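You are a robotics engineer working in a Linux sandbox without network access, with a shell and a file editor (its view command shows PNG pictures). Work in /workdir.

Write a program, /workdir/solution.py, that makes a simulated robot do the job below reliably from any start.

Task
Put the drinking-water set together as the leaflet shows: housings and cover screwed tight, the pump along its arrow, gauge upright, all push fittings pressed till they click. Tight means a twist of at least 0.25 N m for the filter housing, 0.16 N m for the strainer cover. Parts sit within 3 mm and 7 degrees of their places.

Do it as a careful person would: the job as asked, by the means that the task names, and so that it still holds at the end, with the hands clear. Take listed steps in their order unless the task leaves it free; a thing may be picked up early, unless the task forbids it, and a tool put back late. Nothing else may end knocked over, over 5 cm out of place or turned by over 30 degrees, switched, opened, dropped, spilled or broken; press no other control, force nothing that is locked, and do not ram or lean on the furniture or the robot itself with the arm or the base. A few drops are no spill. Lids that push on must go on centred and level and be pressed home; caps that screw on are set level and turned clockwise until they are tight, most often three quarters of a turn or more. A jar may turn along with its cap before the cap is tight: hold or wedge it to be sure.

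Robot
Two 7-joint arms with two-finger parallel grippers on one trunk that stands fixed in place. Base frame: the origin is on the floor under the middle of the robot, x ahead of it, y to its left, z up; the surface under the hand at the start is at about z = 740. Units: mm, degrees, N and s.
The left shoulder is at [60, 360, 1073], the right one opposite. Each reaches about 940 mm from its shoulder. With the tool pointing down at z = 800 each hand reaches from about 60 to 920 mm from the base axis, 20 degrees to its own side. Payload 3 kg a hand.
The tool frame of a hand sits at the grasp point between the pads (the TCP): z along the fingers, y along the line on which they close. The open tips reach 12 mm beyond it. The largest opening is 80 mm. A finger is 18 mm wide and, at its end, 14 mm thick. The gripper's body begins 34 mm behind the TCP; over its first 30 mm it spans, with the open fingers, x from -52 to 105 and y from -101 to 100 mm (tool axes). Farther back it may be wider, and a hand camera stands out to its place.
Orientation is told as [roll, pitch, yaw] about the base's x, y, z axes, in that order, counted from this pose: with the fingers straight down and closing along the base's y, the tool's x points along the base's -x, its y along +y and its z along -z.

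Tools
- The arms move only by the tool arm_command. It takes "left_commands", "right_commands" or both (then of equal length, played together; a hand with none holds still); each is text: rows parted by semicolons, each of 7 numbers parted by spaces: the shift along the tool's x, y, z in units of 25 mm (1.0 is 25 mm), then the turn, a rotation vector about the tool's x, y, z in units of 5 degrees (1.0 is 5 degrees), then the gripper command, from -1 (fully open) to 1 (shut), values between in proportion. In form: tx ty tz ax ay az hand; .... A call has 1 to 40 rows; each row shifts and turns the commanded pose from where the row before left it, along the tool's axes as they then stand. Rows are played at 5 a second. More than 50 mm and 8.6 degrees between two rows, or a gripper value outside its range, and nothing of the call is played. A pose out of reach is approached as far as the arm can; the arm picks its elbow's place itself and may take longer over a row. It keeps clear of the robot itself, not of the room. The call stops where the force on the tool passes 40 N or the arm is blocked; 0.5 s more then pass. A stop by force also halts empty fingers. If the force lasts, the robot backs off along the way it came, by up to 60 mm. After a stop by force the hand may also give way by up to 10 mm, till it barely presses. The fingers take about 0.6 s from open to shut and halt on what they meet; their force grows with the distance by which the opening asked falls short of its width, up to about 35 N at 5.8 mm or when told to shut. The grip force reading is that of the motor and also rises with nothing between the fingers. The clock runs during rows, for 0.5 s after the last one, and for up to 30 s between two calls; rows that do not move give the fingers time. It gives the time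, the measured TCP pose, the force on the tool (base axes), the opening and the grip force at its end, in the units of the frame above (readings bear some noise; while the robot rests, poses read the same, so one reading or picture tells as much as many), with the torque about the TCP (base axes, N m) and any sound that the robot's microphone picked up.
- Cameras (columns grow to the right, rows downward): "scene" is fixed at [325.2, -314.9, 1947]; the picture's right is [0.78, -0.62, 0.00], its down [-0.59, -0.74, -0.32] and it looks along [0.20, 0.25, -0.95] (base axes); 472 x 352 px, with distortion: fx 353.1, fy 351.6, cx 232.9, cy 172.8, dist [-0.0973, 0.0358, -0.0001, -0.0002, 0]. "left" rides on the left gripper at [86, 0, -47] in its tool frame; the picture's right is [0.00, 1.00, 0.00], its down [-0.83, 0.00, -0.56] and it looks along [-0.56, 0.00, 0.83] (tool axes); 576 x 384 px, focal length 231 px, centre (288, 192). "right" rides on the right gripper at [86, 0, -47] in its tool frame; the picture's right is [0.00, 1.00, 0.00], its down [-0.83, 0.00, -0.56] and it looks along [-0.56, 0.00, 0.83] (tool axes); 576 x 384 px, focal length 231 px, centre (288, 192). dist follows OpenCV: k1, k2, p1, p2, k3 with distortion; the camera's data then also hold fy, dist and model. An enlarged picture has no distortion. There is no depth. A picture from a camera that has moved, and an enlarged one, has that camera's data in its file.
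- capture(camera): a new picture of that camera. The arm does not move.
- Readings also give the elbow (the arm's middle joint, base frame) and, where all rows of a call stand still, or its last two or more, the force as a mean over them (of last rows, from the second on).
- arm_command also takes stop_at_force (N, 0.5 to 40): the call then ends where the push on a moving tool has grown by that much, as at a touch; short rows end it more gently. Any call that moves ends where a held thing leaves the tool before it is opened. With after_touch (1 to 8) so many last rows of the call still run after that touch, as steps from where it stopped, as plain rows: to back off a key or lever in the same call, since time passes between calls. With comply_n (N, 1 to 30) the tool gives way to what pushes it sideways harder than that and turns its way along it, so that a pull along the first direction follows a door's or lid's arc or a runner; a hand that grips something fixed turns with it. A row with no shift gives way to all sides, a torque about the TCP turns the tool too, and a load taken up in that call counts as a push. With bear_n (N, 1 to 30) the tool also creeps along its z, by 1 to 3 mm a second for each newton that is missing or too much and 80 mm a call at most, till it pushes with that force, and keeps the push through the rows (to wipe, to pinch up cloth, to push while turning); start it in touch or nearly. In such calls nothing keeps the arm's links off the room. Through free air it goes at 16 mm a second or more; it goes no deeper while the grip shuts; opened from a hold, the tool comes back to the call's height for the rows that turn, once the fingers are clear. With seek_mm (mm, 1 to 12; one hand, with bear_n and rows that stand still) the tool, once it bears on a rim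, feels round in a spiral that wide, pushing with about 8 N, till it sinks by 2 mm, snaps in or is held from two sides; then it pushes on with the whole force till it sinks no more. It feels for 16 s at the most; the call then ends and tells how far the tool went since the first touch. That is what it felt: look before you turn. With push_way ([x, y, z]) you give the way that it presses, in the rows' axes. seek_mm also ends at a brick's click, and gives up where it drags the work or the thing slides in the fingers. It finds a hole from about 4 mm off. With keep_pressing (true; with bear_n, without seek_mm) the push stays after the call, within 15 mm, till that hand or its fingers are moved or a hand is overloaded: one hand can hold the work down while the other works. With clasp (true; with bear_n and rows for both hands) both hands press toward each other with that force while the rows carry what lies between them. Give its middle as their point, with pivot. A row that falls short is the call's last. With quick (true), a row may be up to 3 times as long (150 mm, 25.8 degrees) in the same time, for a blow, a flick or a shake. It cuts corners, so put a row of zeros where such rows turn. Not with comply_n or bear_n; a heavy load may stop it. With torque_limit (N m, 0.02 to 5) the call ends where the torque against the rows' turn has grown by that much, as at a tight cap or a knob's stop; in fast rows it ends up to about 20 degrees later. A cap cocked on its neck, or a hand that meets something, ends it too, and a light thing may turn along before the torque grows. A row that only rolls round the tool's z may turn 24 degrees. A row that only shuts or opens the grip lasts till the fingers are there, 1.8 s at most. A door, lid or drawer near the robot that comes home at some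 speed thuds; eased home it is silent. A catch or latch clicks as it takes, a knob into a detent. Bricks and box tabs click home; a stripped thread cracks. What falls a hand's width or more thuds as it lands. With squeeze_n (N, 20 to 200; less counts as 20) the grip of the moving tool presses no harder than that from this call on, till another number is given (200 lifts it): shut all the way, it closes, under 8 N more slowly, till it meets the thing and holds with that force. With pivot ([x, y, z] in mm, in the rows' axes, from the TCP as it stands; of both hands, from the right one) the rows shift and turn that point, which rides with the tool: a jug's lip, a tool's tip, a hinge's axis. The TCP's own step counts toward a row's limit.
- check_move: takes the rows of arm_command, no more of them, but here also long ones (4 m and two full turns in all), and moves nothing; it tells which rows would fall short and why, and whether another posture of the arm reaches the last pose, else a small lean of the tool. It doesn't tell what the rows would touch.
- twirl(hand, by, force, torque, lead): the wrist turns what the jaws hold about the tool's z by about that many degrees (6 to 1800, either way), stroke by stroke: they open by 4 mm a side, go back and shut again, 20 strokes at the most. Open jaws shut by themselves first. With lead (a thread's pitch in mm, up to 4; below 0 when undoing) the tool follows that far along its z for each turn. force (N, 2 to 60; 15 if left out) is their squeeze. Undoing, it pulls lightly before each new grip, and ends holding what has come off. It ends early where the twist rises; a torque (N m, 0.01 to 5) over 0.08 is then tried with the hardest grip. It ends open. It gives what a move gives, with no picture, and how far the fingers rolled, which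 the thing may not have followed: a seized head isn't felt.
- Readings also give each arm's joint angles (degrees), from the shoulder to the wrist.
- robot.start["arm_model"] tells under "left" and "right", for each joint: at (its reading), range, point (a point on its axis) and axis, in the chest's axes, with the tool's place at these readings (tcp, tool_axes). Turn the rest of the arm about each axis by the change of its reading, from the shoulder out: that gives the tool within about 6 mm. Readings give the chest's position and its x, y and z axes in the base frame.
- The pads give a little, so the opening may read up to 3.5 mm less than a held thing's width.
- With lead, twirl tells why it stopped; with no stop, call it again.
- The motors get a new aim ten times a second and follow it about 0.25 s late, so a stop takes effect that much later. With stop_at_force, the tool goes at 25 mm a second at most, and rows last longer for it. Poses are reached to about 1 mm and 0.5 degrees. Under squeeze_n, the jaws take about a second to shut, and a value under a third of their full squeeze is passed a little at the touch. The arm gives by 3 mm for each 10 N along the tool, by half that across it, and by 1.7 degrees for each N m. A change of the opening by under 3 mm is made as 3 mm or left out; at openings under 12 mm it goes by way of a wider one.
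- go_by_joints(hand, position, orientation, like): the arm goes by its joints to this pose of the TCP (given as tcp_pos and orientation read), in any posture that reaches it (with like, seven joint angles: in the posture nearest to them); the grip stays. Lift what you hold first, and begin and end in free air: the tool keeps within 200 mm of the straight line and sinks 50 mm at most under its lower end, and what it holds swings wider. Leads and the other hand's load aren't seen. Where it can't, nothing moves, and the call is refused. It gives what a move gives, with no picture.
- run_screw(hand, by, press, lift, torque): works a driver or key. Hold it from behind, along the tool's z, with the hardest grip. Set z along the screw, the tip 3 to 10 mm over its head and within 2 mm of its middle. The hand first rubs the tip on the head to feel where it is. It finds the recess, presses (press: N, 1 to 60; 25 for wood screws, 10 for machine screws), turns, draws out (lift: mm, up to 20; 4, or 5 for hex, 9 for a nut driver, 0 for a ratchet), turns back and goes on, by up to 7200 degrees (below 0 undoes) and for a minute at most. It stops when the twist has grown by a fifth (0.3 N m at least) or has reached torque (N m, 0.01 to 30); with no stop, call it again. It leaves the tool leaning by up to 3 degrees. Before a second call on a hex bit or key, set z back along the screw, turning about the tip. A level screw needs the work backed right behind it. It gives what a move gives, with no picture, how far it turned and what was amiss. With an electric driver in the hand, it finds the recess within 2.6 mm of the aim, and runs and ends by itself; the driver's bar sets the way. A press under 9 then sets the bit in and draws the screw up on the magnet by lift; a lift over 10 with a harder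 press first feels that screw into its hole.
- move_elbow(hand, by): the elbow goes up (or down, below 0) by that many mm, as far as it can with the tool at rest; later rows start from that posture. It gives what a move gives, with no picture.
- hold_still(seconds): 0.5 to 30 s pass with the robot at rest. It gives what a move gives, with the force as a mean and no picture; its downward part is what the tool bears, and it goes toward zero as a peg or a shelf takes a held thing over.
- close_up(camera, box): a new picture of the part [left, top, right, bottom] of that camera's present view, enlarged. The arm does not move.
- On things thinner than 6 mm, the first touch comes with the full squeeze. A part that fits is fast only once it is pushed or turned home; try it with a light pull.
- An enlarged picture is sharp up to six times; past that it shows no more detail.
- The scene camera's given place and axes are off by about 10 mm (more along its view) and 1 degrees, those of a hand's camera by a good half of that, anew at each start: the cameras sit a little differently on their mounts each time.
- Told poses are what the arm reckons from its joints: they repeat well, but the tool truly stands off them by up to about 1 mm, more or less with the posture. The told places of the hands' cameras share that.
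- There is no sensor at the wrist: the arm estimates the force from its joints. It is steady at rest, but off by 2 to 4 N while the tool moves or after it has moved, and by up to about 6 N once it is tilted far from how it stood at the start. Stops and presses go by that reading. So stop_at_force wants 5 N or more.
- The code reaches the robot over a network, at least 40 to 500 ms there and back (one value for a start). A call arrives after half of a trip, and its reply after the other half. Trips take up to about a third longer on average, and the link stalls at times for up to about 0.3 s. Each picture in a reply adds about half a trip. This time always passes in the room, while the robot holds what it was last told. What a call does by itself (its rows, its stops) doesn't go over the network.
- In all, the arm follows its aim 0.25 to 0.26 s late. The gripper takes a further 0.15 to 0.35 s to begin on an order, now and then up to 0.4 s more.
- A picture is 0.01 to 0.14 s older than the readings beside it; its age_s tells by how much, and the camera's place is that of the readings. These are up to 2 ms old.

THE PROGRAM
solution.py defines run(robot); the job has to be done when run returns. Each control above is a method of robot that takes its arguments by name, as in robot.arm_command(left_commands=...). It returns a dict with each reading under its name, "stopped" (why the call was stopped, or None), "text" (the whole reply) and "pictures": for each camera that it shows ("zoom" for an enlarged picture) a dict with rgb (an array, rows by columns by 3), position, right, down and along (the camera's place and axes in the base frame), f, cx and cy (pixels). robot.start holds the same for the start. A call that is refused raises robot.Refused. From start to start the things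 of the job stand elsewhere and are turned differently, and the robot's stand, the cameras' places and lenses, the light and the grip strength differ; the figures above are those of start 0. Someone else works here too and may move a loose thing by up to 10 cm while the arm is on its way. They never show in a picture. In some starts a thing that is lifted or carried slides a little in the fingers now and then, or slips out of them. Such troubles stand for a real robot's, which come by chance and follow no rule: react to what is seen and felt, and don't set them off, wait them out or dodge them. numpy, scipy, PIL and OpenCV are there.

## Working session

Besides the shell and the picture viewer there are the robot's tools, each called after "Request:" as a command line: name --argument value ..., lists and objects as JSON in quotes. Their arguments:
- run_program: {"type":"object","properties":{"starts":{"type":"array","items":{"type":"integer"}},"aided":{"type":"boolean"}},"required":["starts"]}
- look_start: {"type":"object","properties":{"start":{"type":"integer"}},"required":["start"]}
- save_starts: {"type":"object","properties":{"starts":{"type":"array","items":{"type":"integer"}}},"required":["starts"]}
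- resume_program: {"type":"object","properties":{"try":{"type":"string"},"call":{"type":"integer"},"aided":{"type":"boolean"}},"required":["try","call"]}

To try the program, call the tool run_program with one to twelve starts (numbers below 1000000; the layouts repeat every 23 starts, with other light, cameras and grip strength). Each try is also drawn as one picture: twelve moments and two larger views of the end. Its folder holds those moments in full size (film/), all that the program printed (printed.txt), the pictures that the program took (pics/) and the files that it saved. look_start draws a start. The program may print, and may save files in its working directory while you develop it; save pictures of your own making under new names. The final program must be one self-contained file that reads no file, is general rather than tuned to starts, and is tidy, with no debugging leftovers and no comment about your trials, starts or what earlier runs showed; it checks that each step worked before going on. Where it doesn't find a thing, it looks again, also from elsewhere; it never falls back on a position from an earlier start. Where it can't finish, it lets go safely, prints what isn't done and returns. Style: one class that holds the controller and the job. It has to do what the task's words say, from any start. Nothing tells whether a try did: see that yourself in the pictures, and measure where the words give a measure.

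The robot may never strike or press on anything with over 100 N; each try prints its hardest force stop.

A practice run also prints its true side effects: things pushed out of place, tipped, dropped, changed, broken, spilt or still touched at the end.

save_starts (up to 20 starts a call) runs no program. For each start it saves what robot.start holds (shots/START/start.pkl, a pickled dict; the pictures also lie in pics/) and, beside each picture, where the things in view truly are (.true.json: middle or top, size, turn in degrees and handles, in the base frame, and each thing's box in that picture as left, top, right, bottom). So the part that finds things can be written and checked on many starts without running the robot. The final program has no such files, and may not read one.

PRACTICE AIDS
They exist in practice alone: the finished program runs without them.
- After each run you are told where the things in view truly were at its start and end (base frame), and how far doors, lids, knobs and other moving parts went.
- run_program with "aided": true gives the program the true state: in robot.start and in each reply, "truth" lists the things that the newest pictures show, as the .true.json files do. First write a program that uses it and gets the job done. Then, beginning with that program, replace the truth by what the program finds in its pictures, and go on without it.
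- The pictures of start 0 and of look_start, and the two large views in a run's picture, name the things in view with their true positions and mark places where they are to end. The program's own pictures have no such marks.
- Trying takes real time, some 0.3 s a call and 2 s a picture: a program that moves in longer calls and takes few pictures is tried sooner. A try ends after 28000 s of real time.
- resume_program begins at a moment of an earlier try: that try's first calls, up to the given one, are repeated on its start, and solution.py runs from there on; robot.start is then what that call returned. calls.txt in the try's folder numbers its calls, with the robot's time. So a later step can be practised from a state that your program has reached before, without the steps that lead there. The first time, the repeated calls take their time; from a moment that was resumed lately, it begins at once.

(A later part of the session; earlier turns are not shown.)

View /workdir/runs/078_start137/film.png

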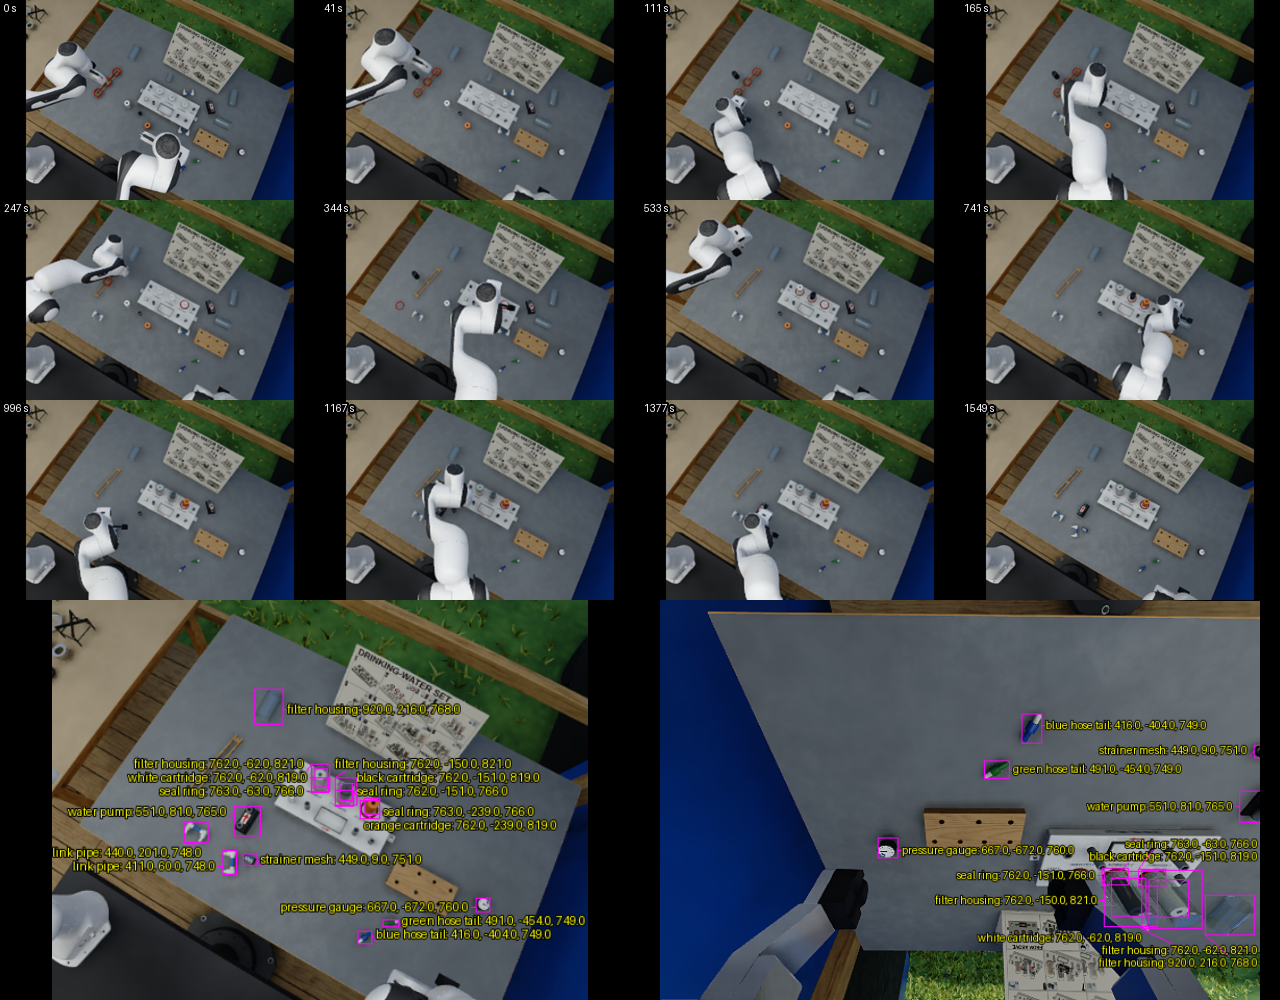

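```bash
cd /workdir && cat src/60_room.py
```

```text
# ---------------------------------------------------------------- room for the hand

MAP_CORNER, MAP_CELL, MAP_SIZE = np.array([100.0, -900.0]), 2.0, (600, 900)
MARGINS, MARGIN_COSTS = (2, 4, 8, 16), (np.inf, 2.0, 1.0, 0.3)
LEG_COST, LIFT = 5.0, 110.0


def height_maps(things, floor=TABLE, filled=None):
    """The heights of the things' tops, for each margin once, raised and widened by it.

    Posts and sockets that go into or round the thing filled are left out.
    """
    heights = np.zeros(MAP_SIZE, np.float32)
    for thing in things:
        back = inverse(thing.frame)
        for solid in thing.sort.solids:
            corners = carry(thing.frame, solid.corners)
            top = np.append(corners.mean(0)[:2], corners[:, 2].max())
            if filled and distance_to(filled.sort.solids, carry(inverse(filled.frame), top)) < 0:
                continue
            low, high = np.clip((np.array([corners.min(0), corners.max(0)])[:, :2] - MAP_CORNER) // MAP_CELL + [[0], [2]], 0, MAP_SIZE).astype(int)
            window = heights[low[0]:high[0], low[1]:high[1]]
            cells = MAP_CORNER + MAP_CELL * (low + np.moveaxis(np.indices(window.shape), 0, -1))
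            enter, leave = crossing(solid, carry(back, np.insert(cells, 2, top[2], axis=2)), -back[:3, 2])
            window[:] = np.maximum(window, (top[2] - enter) * (enter < leave))
    discs = [cv2.getStructuringElement(cv2.MORPH_ELLIPSE, (int(2 * margin / MAP_CELL) + 1,) * 2) for margin in MARGINS]
    return [np.maximum(cv2.dilate(heights, disc) + margin / 2, floor) for disc, margin in zip(discs, MARGINS)]


def headroom(maps, points):
    """For each map and each set of points, how far the set stays over the map."""
    cells = np.clip(np.rint((points[..., :2] - MAP_CORNER) / MAP_CELL), 0, np.array(MAP_SIZE) - 1).astype(np.int32)
    index = cells[..., 0] * MAP_SIZE[1] + cells[..., 1]
    return np.array([(points[..., 2] - heights.ravel()[index]).min(-1) for heights in maps])


def band(profile, low, high, spacing, axis=1):
    """Points on the skin of a profile that is drawn out along a main axis."""
    corners = np.array(profile, float)
    rim = np.vstack([np.linspace(a, b, int(np.ceil(norm(b - a) / spacing)), endpoint=False) for a, b in zip(corners, np.roll(corners, 1, 0))])
    return np.vstack([np.insert(rim, axis, at, axis=1) for at in np.linspace(low, high, int(np.ceil((high - low) / spacing)) + 1)])


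FINGER = np.vstack([band([(x, z) for x, _, z in solid.corners[[0, 1, 5, 4]]], *solid.corners[[0, 2], 1], 7) for solid in finger_solids(0)[3:]])
PALM = np.vstack([band([(-20, -34), (20, -34), (20, -55), (-20, -55)], -102, 102, 11),
                  band([(-22, -70), (22, -70), (25, -118), (-25, -118)], -102, 102, 17),
                  band([(46, 12), (23, 104), (-23, 104), (-46, 12), (-43, -20), (-24, -41), (0, -47), (24, -41), (43, -20)], -160, -104, 14, axis=2),
                  band([(-52, -45), (-20, -45), (-20, -85), (-52, -85)], -17, 17, 12),
                  band([(100, -52), (112, -71), (93, -85), (20, -102), (20, -90), (76, -66)], -17, 17, 12),
                  *(circle(49, (0, 0, z), count=12) for z in (-180, -205, -230, -260, -290))])
BOWL = np.vstack([circle(np.cos(dip), (0, 0, -np.sin(dip)), count=count) for dip, count in ((0, 12), (0.7, 10), (1.3, 4))])


def hand_points(tools, *openings):
    """Points on the hand at tool poses, with the fingers at each of the openings."""
    fingers = [carry(tools, FINGER * (1, side, 1)) + side * np.reshape(opening, (-1, 1, 1)) / 2 * tools[:, None, :3, 1]
               for opening in openings for side in (-1, 1)]
    return np.concatenate([carry(tools, PALM)] + fingers, 1)


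def wrist_points(arm):
    """Points on the lower side of the wrist and the forearm."""
    forearm = arm.elbow - arm.wrist
    return np.concatenate([(arm.wrist + share * forearm)[:, None] + radius * BOWL for share, radius in ((0, 85), (0.3, 75), (0.6, 75))], 1)


def backed_off(tools, distance=35.0):
    """Tool poses drawn back as steeply as the fingers can slide off what is between them."""
    return shifted(tools, distance * unit(Z - tools[..., 2:3, 1] * tools[..., :3, 1]))


def awkwardness(tools):
    """What speaks against tool poses that lean far or have the camera below the fingers."""
    tilts = angle_between(tools[:, :3, 2], -Z)
    return (tilts / 75) ** 2 + 6 * ramp(tilts, 50, 80) + np.maximum(-tools[:, 2, 0], 0)


def tool_costs(maps, tools, widths, openings):
    """For each hand and tool pose how awkward it is to come down there; inf where it can't be done."""
    widths, openings = (np.broadcast_to(values, len(tools)) for values in (widths, openings))
    costs = np.where(reach_left(tools) > 0, awkwardness(tools), np.inf)
    for part in batches(np.isfinite(costs).any(0)):
        touching = headroom(maps, hand_points(tools[part], widths[part], openings[part])) < 1
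        costs[:, part] += np.where(touching.T, MARGIN_COSTS, 0).max(1)
    for part in batches(np.isfinite(costs).any(0) & (np.abs(tools[:, 2, 1]) > 0.1)):
        costs[:, part] += np.where(headroom(maps[:1], hand_points(backed_off(tools[part]), openings[part]))[0] < 1, np.inf, 0)
    for cost, hand in zip(costs, SIDES):
        for lift in (0, LIFT):
            for part in batches(np.isfinite(cost)):
                stance = posture(hand, shifted(tools[part], lift * Z))
                clear = headroom(maps[-1:], wrist_points(arm_at(hand, stance.joints)))[0] > 0
                cost[part] += np.where(clear, 0.25 * stance.strain, np.inf)
    return costs


def batches(chosen, size=1000):
    numbers = np.flatnonzero(chosen)
    return [numbers[first:first + size] for first in range(0, len(numbers), size)]


def plan_route(maps, hand, joints, tool, openings, load):
    """Joint readings along the lowest way by the joints to over a tool pose; None if no way is clear.

    The way begins over the tool's present place. load: the points of a held thing in the tool's frame.
    """
    start = arm_at(hand, joints).tool
    levels = np.arange(min(start[2, 3], tool[2, 3]), 1150, 20.0)
    ends = [posture(hand, shifted(end, np.maximum(levels - end[2, 3], 0)[:, None] * Z), like)
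            for end, like in ((start, joints), (tool, posture(hand, tool).joints))]
    for level, first, last, strain in zip(levels, ends[0].joints, ends[1].joints, ends[0].strain + ends[1].strain):
        path = np.linspace(joints if level <= start[2, 3] else first, last, 37)
        arm = arm_at(hand, path)
        points = np.concatenate([hand_points(arm.tool, *openings), wrist_points(arm), carry(arm.tool, load)], 1)
        if np.isfinite(strain) and headroom(maps[-1:], points).min() > 12:
            return path
    return None


# ---------------------------------------------------------------- planning

def misgivings(tools, failed):
    """What speaks against tool poses that are like some that have failed."""
    probes = [(0, 50, 0), (0, -50, 0), (0, 0, -100)]
    return sum(4 * ramp(norm(carry(tools, probes) - carry(tool, probes)).max(-1), 30, 8) for tool in failed)


def hold_costs(maps, sort, holds, frames, steepest, letting_go=False, failed=()):
    """For a thing at each of the poses and each mode (a hand and a hold): the cost and the tool's pose.

    steepest: how far the line on which the jaws close may slope.
    """
    spins = pose(axes=about(2, np.arange(sort.spins) * 360 / sort.spins))
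    tools = frames[:, None, None] @ spins @ np.array([hold.frame for hold in holds])[:, None]
    slopes = np.abs(tools[..., 2, 1])
    usable = (slopes < steepest) & (tools[..., 2, 2] < -0.2)
    widths, openings, extras = np.array([(hold.release - 9, hold.release, hold.cost) if letting_go else (hold.width, hold.opening, hold.cost)
                                         for hold in holds]).T[:, np.nonzero(usable)[1]]
    costs = np.full((len(SIDES),) + usable.shape, np.inf)
    costs[:, usable] = tool_costs(maps, tools[usable], widths, openings) + extras / 2 + 6 * slopes[usable] + misgivings(tools[usable], failed)
    tools = np.take_along_axis(tools[None], costs.argmin(-1)[..., None, None, None], 3)[:, :, :, 0]
    return Record(costs=np.hstack(costs.min(-1)), tools=np.concatenate(tools, 1))


def body_points(thing):
    """Points a little inside a resting thing's skin."""
    model = thing.sort.shape
    points = carry(thing.frame, np.vstack([outline(model, 1e4 * axis)[0] for axis in (X, Y)]))
    return points - 4 * unit((points - carry(thing.frame, model.middle)) * (1, 1, 0)) + 3 * Z


def odd_pick(maps, thing, lengthwise):
    """The best grasp of a lying round thing among all places, leans and rolls, also askew, so that the closing jaws turn it."""
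    own, skin = height_maps([thing], floor=0)[:1], carry(inverse(thing.frame), body_points(thing))
    body, random = max(thing.sort.solids, key=lambda solid: (solid.half[0], solid.half[2])), np.random.default_rng(0)
    if lengthwise:
        width, radius = 2 * thing.sort.shape.middle[2], thing.sort.solids[0].radii[0]
        ranges = [(width / 2,) * 2, (90, 90), (-radius - 8, radius + 8), (-15, 15)]
    else:
        width, radius, room = 2 * body.half[0], 0, body.half[2] - 0.3 * body.half.min()
        ranges = [(body.centre[2] - room, body.centre[2] + room), (25, 155), (0, 0), (-30, 30)]
    low, high = np.array(ranges + [heading(-thing.frame[2]) + (-32, 32) * np.ones(2), (0, 11), (-6, 6), (width + 7, min(width + 24, 80)), (-1, 1)]).T
    trials = random.uniform(low, high, (5000, len(low)))
    for share in (0.15, 0.1, 0.06, 0.04, 0.02, 0.01, 0):
        height, lean, sideways, skew, spin, offset, aside, opening, flip = trials.T
        frames = pose(axes=about(2, spin)) @ pose(np.c_[-offset, sideways, height], about(1, -lean) @ DOWN @ about(2, 180 * (flip > 0) + 90 * lengthwise))
        tools = thing.frame @ frames
        tools = pose(tools[:, :3, 3] + aside[:, None] * tools[:, :3, 1] * (1, 1, 0), about(2, skew) @ tools[:, :3, :3])
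        points = hand_points(tools, opening, width)
        gaps = [headroom(maps[:1], points)[0] - 2, headroom(own, hand_points(tools, opening))[0] - 1,
                headroom(maps[:1], carry(tools @ inverse(frames), skin))[0], reach_left(tools).max(0) - 3]
        bite = np.minimum(12 * np.sin(np.radians(lean)) + 9 * np.abs(np.cos(np.radians(lean))) - offset, 9 - np.abs(sideways)) + radius
        flaws = 5 * ramp(bite, 9, 1) ** 2 + np.abs(skew) / 10 + np.abs(aside) / 6 + np.abs(height - body.centre[2]) / 40 + 6 * np.abs(tools[:, 2, 1])
        flaws += misgivings(tools, thing.failed)
        marks = flaws + awkwardness(tools) + 2 * (headroom(maps[1:2], points)[0] < 1) + 3 * np.sqrt(np.maximum(-np.array(gaps), 0)).sum(0)
        best = np.argsort(marks)[:150]
        trials = np.vstack([trials[best], np.clip(random.normal(np.repeat(trials[best], 9, 0), share * (high - low)), low, high)])
    costs = tool_costs(maps, tools[best], width, opening[best]) + np.where(np.min(gaps, 0) > -0.5, 1 + flaws, np.inf)[best]
    number = costs.min(0).argmin()
    opening = opening[best[number]]
    hold = altered(thing.sort.holds[0], frame=frames[best[number]], width=width, opening=opening, release=min(width + 10, opening), cost=4.0)
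    return Record(hold=hold, costs=costs[:, number], tool=tools[best[number]])


def pick_costs(others, thing, thorough=True):
    """The holds for taking a thing and, for each mode, the cost and the tool's pose."""
    sort, maps = thing.sort, height_maps(others)
    usual = hold_costs(maps, sort, sort.holds, thing.frame[None], 0.55, failed=thing.failed)
    odd = Record(hold=sort.holds[0], costs=np.inf, tool=np.eye(4))
    if thorough and usual.costs.min() > 3.5 and sort.spins == ROUND and abs(thing.frame[2, 2]) < 0.3:
        ways = (False, True)[:1 + (sort.shape.middle[2] < 36)]
        odd = min((odd_pick(maps, thing, lengthwise) for lengthwise in ways), key=lambda pick: pick.costs.min())
    ends = len(sort.holds) * np.array([1, 2])
    return Record(holds=sort.holds + [odd.hold], costs=np.insert(usual.costs[0], ends, odd.costs), tools=np.insert(usual.tools[0], ends, odd.tool, 0))


def pick_cost(others, thing, thorough=True):
    return pick_costs(others, thing, thorough).costs.min()


def lay_poses(maps, sort, count=12):
    """Poses in which a thing may be put down on the roomiest spots of the table."""
    room = cv2.distanceTransform(np.uint8(maps[0] <= TABLE), cv2.DIST_L2, 5)[::5, ::5] * MAP_CELL
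    grid = MAP_CORNER + 5 * MAP_CELL * np.moveaxis(np.indices(room.shape), 0, -1)
    near = (grid[..., 0] > 380) & (shoulder_distance(grid) < 700) & (np.abs(grid[..., 1]) < 480)
    appeal = np.where(near & (room > min(sort.shape.reach, 45) + 22), np.minimum(room, 100) - 0.2 * norm(grid - (520, 0)), -np.inf)
    frames = []
    while count and np.isfinite(appeal.max()):
        cell = np.unravel_index(appeal.argmax(), appeal.shape)
        for rest in sort.rests[:sort.lays]:
            repeats = sort.spins if abs(rest[2, 2]) > 0.99 else 1
            frames += [resting(sort.shape, turn(yaw * Z) @ rest, grid[cell], TABLE) for yaw in np.arange(0, 360 / repeats, 30)]
        appeal[norm(grid - grid[cell]) < 80] = -np.inf
        count -= 1
    return np.array(frames).reshape(-1, 4, 4)


def plan_leg(others, sort, holds, starting, goal, lay=False):
    """The next carry on the cheapest way to the goal; None if there is no way.

    starting: what it costs to begin in each mode. With lay, this carry has to end on the table.
    """
    final = hold_costs(height_maps(others, filled=Record(sort=sort, frame=goal)), sort, holds, goal[None], 0.55, letting_go=True)
    onward, direct = np.full(len(starting), np.inf), final.costs[0] + (np.inf if lay else 0)
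    if (starting + direct).min() > starting.min() + LEG_COST:
        maps = height_maps(others)
        spots = lay_poses(maps, sort)
        laid = hold_costs(maps, sort, holds, spots, 0.2)
        for _ in range(3 * bool(len(spots))):
            remaining = (laid.costs + np.minimum(final.costs[0], onward)).min(1) + LEG_COST * (3 if sort is GAUGE else 1)
            onward = (laid.costs + remaining[:, None]).min(0)
    total = starting + np.minimum(direct, onward)
    mode = total.argmin()
    if not np.isfinite(total[mode]):
        return None
    hold, last = holds[mode % len(holds)], direct[mode] <= onward[mode]
    tool = final.tools[0, mode] if last else laid.tools[(laid.costs[:, mode] + remaining).argmin(), mode]
    return Record(cost=total[mode], mode=mode, hand=list(SIDES)[mode // len(holds)], hold=hold, last=last, target=tool @ inverse(hold.frame))


PAD = np.stack(np.meshgrid([-11.5, -7.5, -5, 0, 5, 7.5, 11.5], [0], [-10.5, -6.5, -4, 2, 8, 10.5, 14.5]), -1).reshape(-1, 3)
PAD_ZONES = np.abs(np.indices((7, 7)) - 3).max(0).ravel()


def pinch(solids, tools):
    """For tool poses in a thing's frame: where on the line of closing the pads meet it, and what speaks against that pinch."""
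    enter, leave = np.moveaxis([crossing(solid, carry(tools, PAD), tools[:, None, :3, 1]) for solid in solids], 1, 0)
    near, far = np.where(enter < leave, enter, 99).min(0), np.where(enter < leave, leave, -99).max(0)
    core, pad, beyond = (np.maximum(far - near, 0)[:, PAD_ZONES <= zone].max(1) for zone in (1, 2, 3))
    first, last = near[:, PAD_ZONES <= 2].min(1), far[:, PAD_ZONES <= 2].max(1)
    width = np.maximum(last - first, 0)
    return (first + last) / 2, width, 1.5 * (beyond - pad) + 4 * ramp(pad - core, 0, 8) + (width - pad) / 3 + 4 * ramp(pad, 5, 0) + 9 * (pad == 0)


def plan_pluck(others, thing):
    """Any pinch by which a thing can be lifted out of a tight place; None if there is none."""
    body, random = RING_WALL if thing.sort is RING else thing.sort, np.random.default_rng(len(thing.failed))
    maps, own = height_maps(others), height_maps([Record(sort=body, frame=thing.frame)], floor=0)[:1]
    hull, middle = carry(thing.frame, thing.sort.shape.hull), carry(thing.frame, thing.sort.shape.middle)
    low, high = np.r_[hull.min(0), -55, -55, -200, 6], np.r_[hull.max(0) + 12 * Z, 55, 55, 200, 20]
    trials = random.uniform(low, high, (12000, len(low)))
    for share in (0.12, 0.1, 0.08, 0.06, 0.04, 0.03, 0.02, 0.01, 0):
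        tools = pose(trials[:, :3], Rotation.from_rotvec(trials[:, 3:6] * (1, 1, 0), degrees=True).as_matrix() @ about(2, trials[:, 5]) @ DOWN)
        centre, width, flaws = pinch(body.solids, inverse(thing.frame) @ tools)
        tools, opening = shifted(tools, centre[:, None] * tools[:, :3, 1]), np.minimum(width + trials[:, 6], 80)
        fingers = np.concatenate([hand_points(backed_off(tools, back), opening) for back in (0, 12)], 1)
        gaps = np.array([headroom(maps[:1], fingers)[0] - 2, headroom(maps[:1], hand_points(tools, width))[0] - 2,
                         headroom(own, fingers)[0], reach_left(tools).max(0) - 3, 50 * (0.6 - np.abs(tools[:, 2, 1]))])
        flaws += norm(tools[:, :3, 3] - middle) / 25 + 3 * np.abs(tools[:, 2, 1]) + 6 / trials[:, 6] + misgivings(tools, thing.failed)
        best = np.argsort(flaws + awkwardness(tools) + 3 * np.sqrt(np.maximum(-gaps, 0)).sum(0))[:300]
        trials = np.vstack([trials[best], np.clip(random.normal(np.repeat(trials[best], 9, 0), share * (high - low)), low, high)])
    costs = tool_costs(maps, tools[best], width[best], opening[best]) + np.where((gaps.min(0) > -0.5) & (flaws < 14), flaws, np.inf)[best]
    side, number = np.unravel_index(costs.argmin(), costs.shape)
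    if not np.isfinite(costs.min()):
        return None
    tool, width, opening = (values[best[number]] for values in (tools, width, opening))
    return Record(cost=costs.min(), hand=list(SIDES)[side], tool=tool,
                  hold=Record(frame=inverse(thing.frame) @ tool, width=width, opening=opening, shut=0.0, leeway=max(width - 2, 3)))


def pushers(middle, way, top):
    """Tool poses and openings for pushing a thing one way, each at many places along that way."""
    bearings = [heading(middle - shoulder) for shoulder in SHOULDERS.values()]
    bearings = [0, *bearings, *(bearing + wrap(4 * (heading(way) - bearing)) / 4 for bearing in bearings)]
    axes = np.array([turn(bearing * Z) @ turn(-tilt * Y) @ DOWN @ turn(yaw * Z)
                     for bearing in np.unique(np.round(bearings)) for tilt in (0, 12, 22, 30, 38) for yaw in range(0, 360, 90)])
    for opening in (0.0, 80.0):
        lowest = hand_points(pose(axes=axes), opening)[..., 2].min(1)
        for height in (2.5, 0.3 * (top - TABLE), 0.55 * (top - TABLE)):
            places = middle * (1, 1, 0) + (TABLE + height - lowest)[:, None, None] * Z + np.arange(-96, 50, 3.0)[:, None] * way
            yield from ((tools, opening) for tools in pose(places, axes[:, None]))


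def plan_push(others, thing):
    """A straight push with the fingers that leaves a thing where it can be taken; None if there is none."""
    sort, middle, hull = thing.sort, carry(thing.frame, thing.sort.shape.middle), carry(thing.frame, thing.sort.shape.hull)
    maps, own, best = height_maps(others), height_maps([thing], floor=0)[:1], None
    body, distances = body_points(thing), np.arange(10, 220, 10.0)
    for axis in thing.frame[:3, :3].T[np.abs(thing.frame[2, :3]) < 0.5]:
        rolls = sort.spins == ROUND and abs(axis @ thing.frame[:3, 2]) + abs(thing.frame[2, 2]) < 0.5
        for way in unit(np.outer((1, -1), axis * (1, 1, 0))):
            free = np.minimum.accumulate(headroom(maps[:1], body + distances[:, None, None] * way)[0]) > 0
            gains = np.array([pick_cost(others, Record(sort=sort, frame=shifted(thing.frame, distance * way), failed=[]), False) + distance / 30 + 3 * rolls
                              if clear and distance % 20 == 0 else np.inf for distance, clear in zip(distances, free)])
            if not np.isfinite(gains.min()):
                continue
            for tools, opening in pushers(middle, way, hull[:, 2].max()):
                gaps = headroom(own, hand_points(tools, opening))[0]
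                starts = np.flatnonzero((np.minimum(gaps[:-7], gaps[1:-6]) > 0) & (gaps[2:-5] <= 0) & (gaps[7:] < -8))
                for start in tools[starts]:
                    path = shifted(start, np.append(0, distances + 7)[:, None] * way)
                    if headroom(maps[:1], hand_points(path[:1], opening)).min() < 1:
                        continue
                    totals = np.maximum.accumulate(tool_costs(maps, path, opening, opening), 1)[:, 1:] + gains
                    totals += opening / 40 + 10 * np.abs(start[:3, :2].T @ way).min()
                    side, index = np.unravel_index(totals.argmin(), totals.shape)
                    if totals.min() < (best.cost if best else np.inf):
                        best = Record(cost=totals.min(), hand=list(SIDES)[side], opening=opening, tool=start, end=path[index + 1],
                                      target=shifted(thing.frame, distances[index] * way))
    return best
```

```bash
cd /workdir && cat src/40_find.py
```

```text
# ---------------------------------------------------------------- finding things

def plan_view(view, height, low, high, step):
    """The picture as laid on a level, rows along x and columns along y; where it is valid; the points."""
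    xs, ys = (np.arange(a, b, step) for a, b in zip(low, high))
    points = np.stack([*np.meshgrid(xs, ys, indexing="ij"), np.full((len(xs), len(ys)), height)], -1)
    spots = pixels(view, points).astype(np.float32)
    valid = in_picture(view, spots) & (cv2.remap(covered(view, view.blockers), spots, None, cv2.INTER_NEAREST) == 0)
    return cv2.remap(view.rgb, spots, None, cv2.INTER_LINEAR), valid, points


def fill(image, spots, value):
    spots = np.clip(spots, -4000, 4000)
    cv2.fillConvexPoly(image, cv2.convexHull(np.round(spots * 8).astype(np.int32)), value, shift=3)


def covered(view, blockers):
    """The pixels that blockers (solids and their pose) cover."""
    mask = np.zeros(view.rgb.shape[:2], np.uint8)
    for solids, frame in blockers:
        for solid in solids:
            fill(mask, pixels(view, carry(frame, solid.corners)), 1)
    return mask


def find_plate(view):
    """A first guess of the plate's pose, from its pale outline and the dark frame of its tray."""
    step = 3.0
    plan, valid, points = plan_view(view, PLATE_TOP, (380, -600), (960, 500), step)
    pale = np.where(valid, np.log(plan.min(2) + 20), np.nan)
    grid = np.stack([*np.meshgrid(*[np.arange(-75, 76) * step] * 2, indexing="ij"), np.zeros((151, 151))], -1)
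    rises = {(axis, sign): cv2.dilate(np.clip(np.nan_to_num(np.roll(pale, sign, axis) - np.roll(pale, -sign, axis)), 0, 0.15), np.ones((4, 4)))
             for axis in (0, 1) for sign in (-1, 1)}
    best, frame = 0.0, None
    for yaw in range(-16, 17, 2):
        score = 0
        for centre, half in (((0, 0), PLATE.solids[0].half[:2]), ((FRONT, 0), (23, 44))):
            local = (grid @ turn(yaw * Z))[..., :2] - centre
            for (axis, sign), rise in rises.items():
                line = (np.abs(sign * local[..., axis] - half[axis]) < step / 2) & (np.abs(local[..., 1 - axis]) < half[1 - axis])
                score = score + cv2.filter2D(rise, -1, np.float32(line) / line.sum(), borderType=cv2.BORDER_CONSTANT)
        if score.max() > best:
            best, frame = score.max(), pose(points.reshape(-1, 3)[score.argmax()], turn(yaw * Z))
    return frame


MOUNT_SPREAD = np.array([7, 7, 7, 0.6, 0.6, 0.6])


def calibrate(views, plate):
    """The plate's pose and the error of a camera's mount, from views of the plate from several sides."""
    fits = [fit_pose([view], PLATE, plate, (10, 10, 6, 0.7, 0.7, 1.2), spans=(20, 10, 5, 3), guesses=1500) for view in views]
    good = [(view, fit) for view, fit in zip(views, fits) if fit.score > 0.42]
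    if len(good) < 3:
        return None

    def arrange(values, view):
        return plate @ nudge(values[:6]), view.told @ nudge(values[6:])

    def misses(values):
        gaps = [carry(inverse(arrange(values, view)[1]) @ arrange(values, view)[0], PLATE.hull[:8])
                - carry(inverse(view.camera) @ fit.frame, PLATE.hull[:8]) for view, fit in good]
        return np.r_[np.ravel(gaps) / 2, values / spread]

    spread = np.r_[20, 20, 0.5, 0.1, 0.1, 3, MOUNT_SPREAD]
    rough = least_squares(misses, np.zeros(12)).x
    fit = fit_edges([view for view, _ in good], PLATE, arrange, spread, spans=(4, 3, 2), start=rough, guesses=0)
    return Record(plate=plate @ nudge(fit.values[:6]), mount=nudge(fit.values[6:]), score=fit.score, values=fit.values, doubt=fit.doubt)


def resting(model, axes, middle, level):
    """The pose of a shape with these axes that rests on a level, its middle over a point."""
    place = np.append(middle[:2] - (axes @ model.middle)[:2], level - (model.hull @ axes[2]).min())
    return pose(place, axes)


def ramp(values, low, high):
    return np.clip((values - low) / (high - low), 0, 1)


COLOURS = ["grey", "red", "orange", "wood", "blue", "green", "white", "black", "clear", "paper", "steel"]
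LYING_LOOKS, STANDING_LOOKS = {"pale": "white"}, {"pale": "grey", "steel": "black"}


def paint(view, bench):
    """Gives a view, for each pixel, how much it is of each colour (-1 to 1), judged against the bare table."""
    logs = np.log(cv2.GaussianBlur(view.rgb, (0, 0), 0.8) + 8)
    tones = np.stack([logs.mean(2), logs[..., 0] - logs[..., 1], logs[..., 2] - logs[..., 1]], -1)
    small = cv2.resize(tones, None, fx=0.125, fy=0.125, interpolation=cv2.INTER_NEAREST)
    grid = np.stack(np.meshgrid(*(np.arange(n) * 8 for n in small.shape[1::-1])), -1)
    ground = on_level(view, grid, TABLE)[..., :2]
    over = np.all((ground > bench[0]) & (ground < bench[1]), -1)
    view.free = (cv2.resize(np.uint8(over), tones.shape[1::-1], interpolation=cv2.INTER_NEAREST) > 0) & (covered(view, view.blockers[:1]) == 0)
    fixtures = covered(view, view.blockers[1:]) > 0
    bare, u, v = (view.free & ~fixtures)[::8, ::8], *np.moveaxis(grid / grid[-1, -1] * 2 - 1, -1, 0)
    terms = np.stack([u ** i * v ** j for i in range(5) for j in range(5 - i)], -1)
    table = usual = np.median(small[bare] if bare.sum() > 20 else small.reshape(-1, 3), 0)
    for leeway in (3, 2, 1.5, 1, 1, 1, 1):
        weight = (bare * np.exp(-(((small - table) / (0.2, 0.03, 0.04) / leeway) ** 2).sum(-1)))[..., None]
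        weighted = (terms * weight).reshape(-1, terms.shape[-1]).T
        smooth = usual + terms @ np.linalg.solve(weighted @ terms.reshape(weighted.T.shape) + 0.1 * np.eye(len(weighted)),
                                                 weighted @ (small - usual).reshape(-1, 3))
        table = smooth + cv2.GaussianBlur((small - smooth) * weight, (0, 0), 6) / (cv2.GaussianBlur(weight, (0, 0), 6)[..., None] + 0.02)
    light, a, b = np.moveaxis(tones - cv2.resize(table, tones.shape[1::-1]), -1, 0)
    vivid = np.hypot(a, b)
    red = ramp(a + 3 * b, -0.1, 0.15) * ramp(a, 0.3, 0.55)
    teal = cv2.GaussianBlur(np.clip(-a - 0.25 * np.maximum(b, 0), -0.02, 0.08), (0, 0), 1.5)
    streaks = cv2.GaussianBlur(np.abs(light - cv2.GaussianBlur(light, (0, 0), 2)), (0, 0), 2)
    teal += np.clip(streaks - 1.3 * np.percentile(streaks, 30), 0, 0.012) * ramp(teal, -0.002, 0.006)
    relief = light - fixtures * np.median(np.append(light[covered(view, view.blockers[1:2]) > 0], 0))
    unlike = ramp(np.abs(relief) + 1.5 * vivid + 3 * streaks, 0.2, 0.45)
    white = np.where(fixtures, 0.5 + 0.5 * unlike * ramp(relief, -0.05, 0.1), ramp(light, 0.05, 0.28)) * ramp(vivid, 0.2, 0.12)
    shares = [0.5 + 0 * a, red, ramp(a, 0.2, 0.42) * ramp(-b, 0.15, 0.35) * (1 - red), ramp(a, 0.09, 0.17) * ramp(-b, 0.15, 0.25) * (1 - red),
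              ramp(b - a, 0.3, 0.55) * ramp(-a, 0.05, 0.2) * ramp(b, 0.1, 0.25), ramp(-a, 0.12, 0.25) * ramp(-b, 0.12, 0.25),
              white, ramp(-np.minimum(light, relief + 0.15), 0.25, 0.5) * ramp(vivid, 0.55, 0.35),
              ramp(teal, 0.008, 0.03) * ramp(np.abs(light), 0.6, 0.4) * ramp(vivid, 0.35, 0.25),
              ramp(a - b, 0.04, 0.1) * ramp(vivid, 0.35, 0.25), unlike * ramp(a - b, 0.3, 0.15)]
    view.colours = np.float32(np.stack(shares) * 2 - 1)


def render(view, model, frame, size, corner=(0, 0), scale=1.0):
    """The number of the colour that a shape shows in each pixel of a part of the picture; 255 beside it."""
    image = np.full(size[::-1], 255, np.uint8)
    eye = carry(inverse(frame), view.camera[:3, 3])
    for i in np.argsort([-norm(solid.centre - eye) for solid in model.solids]):
        marks = [mark for mark in model.marks if mark.bearer == i and (eye[2] - mark.corners[0, 2]) * mark.facing > 0]
        for face in [model.solids[i]] + marks:
            colour = (STANDING_LOOKS if abs(frame[2, 2]) > 0.8 else LYING_LOOKS).get(face.colour, face.colour)
            fill(image, (pixels(view, carry(frame, face.corners)) - corner) * scale, COLOURS.index(colour))
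    return image


def evidence(views, model, frame):
    """How far the colours speak for a shape at a pose: in mm2 of its seen area, and as a share of that area."""
    gains, areas = 0.0, 0.0
    for view in views:
        spots = pixels(view, carry(frame, model.hull))
        scale = view.f / max((carry(frame, model.middle) - view.camera[:3, 3]) @ view.camera[:3, 2], 30)
        border = int(min(2 + 4 * scale, 25))
        low = np.maximum(spots.min(0).astype(int) - border, 0)
        high = np.minimum(spots.max(0).astype(int) + border + 1, view.rgb.shape[1::-1])
        window = slice(low[1], high[1]), slice(low[0], high[0])
        if np.any(high - low < 4) or not view.free[window].any():
            continue
        labels, free = render(view, model, frame, high - low, low), view.free[window]
        inside = np.uint8(labels < 255)
        counts = np.bincount((labels * inside).ravel(), minlength=len(COLOURS))
        counts[0] = 0
        if not counts.any():
            continue
        colours = view.colours[(slice(None), *window)]
        weights = (np.minimum(np.sqrt(counts.max() / np.maximum(counts, 1)), 3) * (counts > 0))[labels * inside] * free
        around = (cv2.dilate(inside, np.ones((2 * border - 1,) * 2)) > cv2.dilate(inside, np.ones((3, 3)))) & free
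        marks = np.take_along_axis(colours, (labels * inside)[None], 0)[0]
        gains += ((marks * weights).sum() - 0.7 * np.maximum(colours[counts > 0].max(0)[around], 0).sum()) / max(scale, 1.0) ** 2
        areas += weights[marks != 0].sum() / max(scale, 1.0) ** 2
    return Record(gain=gains, share=gains / (areas + 0.1 * model.reach ** 2))


def top_points(model, axes):
    """Points on the upper side of a resting shape, counted from its middle's foot, and their colours."""
    frame = resting(model, axes, np.zeros(2), 0)
    above = Record(camera=pose(1e4 * Z, DOWN), f=1e4, centre=np.array([150.0, 150.0]))
    labels = render(above, model, frame, (300, 300))
    inner = (cv2.erode(labels, np.ones((3, 3))) == cv2.dilate(labels, np.ones((3, 3)))) & (labels > 0) & (labels < 255)
    spots = np.random.default_rng(0).permutation(np.argwhere(inner))[:40]
    columns = on_level(above, spots[:, ::-1], 0)[:, None] + np.arange(120, 0, -1)[:, None] * Z
    first = np.argmax(distance_to(model.solids, carry(inverse(frame), columns)) < 0.5, 1)
    return columns[np.arange(len(spots)), first], labels[tuple(spots.T)]


def search(views, sort, rests, level, area, askew):
    """Poses within the arms' range at which the views' colours speak for a thing of that sort."""
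    step, model, count = 3.0, sort.shape, 2 if askew else 5
    grid = np.stack(np.meshgrid(*(np.arange(a, b, step) for a, b in zip(*area)), indexing="ij"), -1)
    rim_width = int(model.reach / step) + 2
    layers = {}

    def layer(colour, height):
        if (colour, height) not in layers:
            total, seen = 0, 0
            for view in views:
                spots = np.float32(pixels(view, np.dstack([grid, np.full(grid.shape[:2], level + height)])))
                free = cv2.remap(np.float32(view.free), spots, None, cv2.INTER_NEAREST)
                total, seen = total + free * cv2.remap(view.colours[colour], spots, None, cv2.INTER_LINEAR), seen + free
            layers[colour, height] = np.pad(total / np.maximum(seen, 1), rim_width)
        return layers[colour, height]

    found = []
    for rest in rests:
        points, labels = top_points(model, rest)
        heights = np.round(points[:, 2] / 5) * 5
        repeats = sort.spins if abs(rest[2, 2]) > 0.99 else 1
        yaws = np.arange(0, 360 / repeats, np.clip(500 / model.reach, 3, 15))
        scores, guesses = [], []
        for yaw in yaws:
            shifts = np.round(points @ turn(-yaw * Z) / step).astype(int) + rim_width
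            scores.append(sum(layer(label, height)[i:i + grid.shape[0], j:j + grid.shape[1]]
                              for (i, j, _), label, height in zip(shifts, labels, heights)) / len(points))
        best, which = np.max(scores, 0) * (shoulder_distance(grid) < 960), np.argmax(scores, 0)
        for _ in range(3 * count):
            cell = np.unravel_index(best.argmax(), best.shape)
            if best[cell] < 0.05:
                break
            for back in (0, 180)[:1 + (repeats == 1)]:
                guesses.append(resting(model, turn((yaws[which[cell]] + back) * Z) @ rest, grid[cell], level))
            best[norm(grid - grid[cell]) < 0.6 * model.reach] = -1
        guesses = [frame for frame in guesses if askew or gap(views[0], model, frame) > -9]
        hits = (climb(views, model, frame, askew) for frame in sorted(guesses, key=lambda frame: -evidence(views, model, frame).share))
        found += islice((hit for hit in hits if gap(views[0], model, hit.frame) > -6 - 4 * askew), count)
    return [hit for hit in found if hit.share > 0.1]


def gap(view, model, frame):
    """How far a shape at a pose keeps from the view's blockers."""
    points = np.maximum(carry(frame, model.hull), (-np.inf, -np.inf, TABLE + 11))
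    return min(distance_to(solids, carry(inverse(place), points)).min() for solids, place in view.blockers)


def climb(views, model, frame, askew=False):
    """Shifts and turns a resting pose, and with askew lifts and tilts it, for as long as its colours fit better."""
    best = evidence(views, model, frame)
    for size in (5.0, 2.0):
        for stride in np.diag(np.repeat([size, 60 * size / model.reach], 3))[([0, 1, 5] + [2, 3, 4] * askew) * 2]:
            for way in (stride, -stride):
                for _ in range(8):
                    about = pose(carry(frame, model.middle))
                    moved = about @ nudge(way) @ inverse(about) @ frame
                    mark = evidence(views, model, moved)
                    if mark.gain <= best.gain + 1:
                        break
                    frame, best = moved, mark
    return altered(best, frame=frame)


ROUGH, ASKEW = (3, 3, 0.6, 0.2, 0.2, 5), (3, 3, 3, 7, 7, 7)


def on_table(sort, frame):
    """A measured pose, raised if it lies under the table's top."""
    return shifted(frame, max(0, TABLE - carry(frame, sort.shape.hull)[:, 2].min()) * Z)


def fit_part(views, sort, frame, spread, spans=(5, 2.5, 1.5), **options):
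    return fit_pose(views, sort.shape, frame, spread, spans=spans, contrast=5 if sort.shape.clear else 12, **options)


def best_of(fits):
    return max(fits, key=lambda fit: fit.score)


def fit_twins(views, sort, frame, spread, **options):
    """The best fit near a pose and, for a thing that is easily taken for its reverse, the best one near the reversed pose."""
    def fit_near(guess):
        return fit_part(views, sort, guess, spread, **options)

    if sort.twin is None:
        return [fit_near(frame)]
    slides = (0, -4, 4) if sort.shape.clear and abs(frame[2, 2]) < 0.5 else (0,)
    fits = [best_of(fit_near(twin @ pose(slide * Z)) for slide in slides) for twin in (frame, frame @ sort.twin)]
    return [best_of([own, fit_near(other.frame @ sort.twin)]) for own, other in (fits, fits[::-1])]


def fit_hanging(view, seat):
    """The best fit of a ring that has caught on its head with one side."""
    frames = [pose(seat[:3, 3] + 10.5 * Z, turn(21 * axis)) for axis in circle(1, (0, 0, 0), count=12)]
    return best_of(fit_part([view], RING, frame, (1.5, 1.5, 1.5, 4, 4, 0.1), guesses=100) for frame in frames)


def face_label(view, frame):
    """A gauge's pose, turned to where the blue label shows on its dial."""
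    ring = np.array([circle(radius, (0, 0, 39), count=120) for radius in (11.5, 12.7, 14)])
    red, _, blue = cv2.remap(view.rgb, np.float32(pixels(view, carry(frame, ring))), None, cv2.INTER_LINEAR).mean(0).T
    blueness = np.maximum(blue - red - np.median(blue - red) - 10, 0) ** 2
    return frame @ pose(axes=turn(heading(-blueness @ ring[1]) * Z)) if blueness.sum() > 1000 else frame


def merit(hit):
    return hit.share + 1.5 * hit.score


def match(views, sort, rests, level, area, askew=False):
    """The pose that colours and edges speak for most, and whether it is beyond doubt; None if nothing fits.

    With askew, the thing may lie on or against another one.
    """
    hits, spread = search(views, sort, rests, level, area, askew), ASKEW if askew else ROUGH
    for hit in hits:
        fit = fit_part(views, sort, hit.frame, spread, (6, 3), guesses=1500 if askew else 100)
        hit.frame, hit.score, hit.askew = fit.frame, fit.score, askew
        if sort.shape.clear:
            hit.sure = hit.score > 0.2 and hit.share > min(0.45, 0.8 - hit.score)
        else:
            hit.sure = hit.score > 0.31 and hit.share > 0.66 - hit.score
    best = max(hits, key=merit, default=None)
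    if best:
        fits = fit_twins(views, sort, best.frame, spread, guesses=100)[:1 + sort.shape.clear]
        best.frame = on_table(sort, max(fits, key=lambda fit: fit.score + 0.02 * fit.frame[2, 2]).frame)
    return best


def find_leaflet(views, plate):
    """The leaflet's pose; it leans somewhere behind the plate."""
    guesses = [plate @ pose((x, y, TABLE - PLATE_TOP), LEAFLET.rests[0]) for x in range(100, 360, 40) for y in range(-240, 241, 40)]
    fits = (fit_part(views, LEAFLET, guess, (20, 25, 0.1, 0.1, 0.1, 8), (50, 20, 8, 3), guesses=600) for guess in guesses)
    return max(fits, key=lambda fit: fit.score + 0.2 * evidence(views, LEAFLET.shape, fit.frame).share)


def set_aside(views, solids, frame):
    """Keeps the pixels of a known thing out of later searches."""
    for view in views:
        view.free &= cv2.dilate(covered(view, [(solids, frame)]), np.ones((3, 3))) == 0
```

```bash
cd /workdir && sed -n 50,80p runs/078_start137/trace.txt | cut -c1-220
```

```text
  fit pic17  score 0.66 n141 [ 0.5  0.1 -0.1  0.   0.2 -0. ]
    . arm_command {'stop_at_force': 7} c=52 t=110.5 tcp [451.3 201.8 754.5] F [-0.5 -1.4  0.5] w 9.0 heard None rolled None STOP the force on the tool changed by as much as was 
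  < lower True off [0.7 1.5 0.6] F [-0.5 -1.4  0.5]
< bring False
> bring t=114 c=55 strainer cover right 25h>25h mode 35 cost 10.5 last False from [904.3 -67.1 760.2] ax[-99. -15.  -0.] yaw-0 to [382.  60. 760.] ax[100.   0.   0.] yaw0
    fit pic18  score 0.62 n364 [-1.  -1.  -0.3  0.  -0.1 -1.7]
    fit pic18  score 0.62 n364 [-5.  -1.5 -0.3  0.  -0.1 -1.7]
    fit pic18  score 0.62 n364 [ 3.  -0.4 -0.3  0.  -0.1 -1.7]
    fit pic18  score 0.55 n354 [ 1.3 -0.7 -0.5  0.  -0.1 -1.7]
    fit pic18  score 0.45 n355 [ 3.3 -0.3 -0.3  0.  -0.3 -1.6]
    fit pic18  score 0.55 n354 [-2.6 -1.3 -0.5  0.  -0.1 -1.7]
    fit pic18  score 0.62 n364 [-2.3 -0.3  0.1  0.  -0.1 -0. ]
    fit pic18  score 0.55 n355 [ 2.3  0.3 -0.3  0.  -0.1  0.1]
    . arm_command {'squeeze_n': 200} c=68 t=138.7 tcp [867.4 -73.6 765.2] F [-0.5 -2.3  0.9] w 38.6 heard None rolled None STOP None
  < take True [903.4 -68.9 760.2] ax[-99. -12.  -0.] yaw7 w 38.6
  . go_by_joints {} c=71 t=147.2 tcp [422.6  60.1 879.5] F [-2.9 -1.5  0.9] w 0.0 heard None rolled None STOP the held thing left the tool; the commanded pose
the arm was stopped: stopped (right hand): the held thing left the tool; the commanded pose is now the measured one
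. arm_command {} c=72 t=148.4 tcp [422.7  60.3 879.3] F [-2.6 -0.5  1. ] w 0.0 heard thud, thud, thud rolled None STOP None
> seek t=148 c=72 strainer cover
looking for the strainer cover
  > look_round t=148 c=72 [386.8  59.2 740. ]
  match strainer cover 0.16 0.26 False [626.9  84.5 760. ] ax[-88. -47.   0.] yaw-152
  > look_round t=156 c=78 [626.9  84.5 760. ]
  match strainer cover 0.45 0.32 True [931.7 251.8 760.1] ax[   3. -100.   -0.] yaw92
  match strainer cover 0.47 0.53 True [928.6 189.1 759.8] ax[-7. 98. 16.] yaw32
  match strainer cover 0.48 0.44 True [884.7 181.8 786.3] ax[-7. 98. 17.] yaw89
  match strainer cover 0.46 0.55 True [891.4 182.  787.3] ax[-6. 98. 17.] yaw104
< seek False [891.4 182.  787.3] ax[-6. 98. 17.] yaw104
> mount t=165 c=82 0 seal ring
  > bring t=165 c=82 seal ring right 30h>30h mode 26 cost 4.5 last True from [569.5 282.4 747.1] ax[  0.   0. 100.] yaw4 to [ 762.3 -238.1  779.6] ax[  0.   0. 100.] yaw-45
      fit pic23  score 0.93 n183 [-0.3 -0.  -0.3  0.   0.  -0. ]
```

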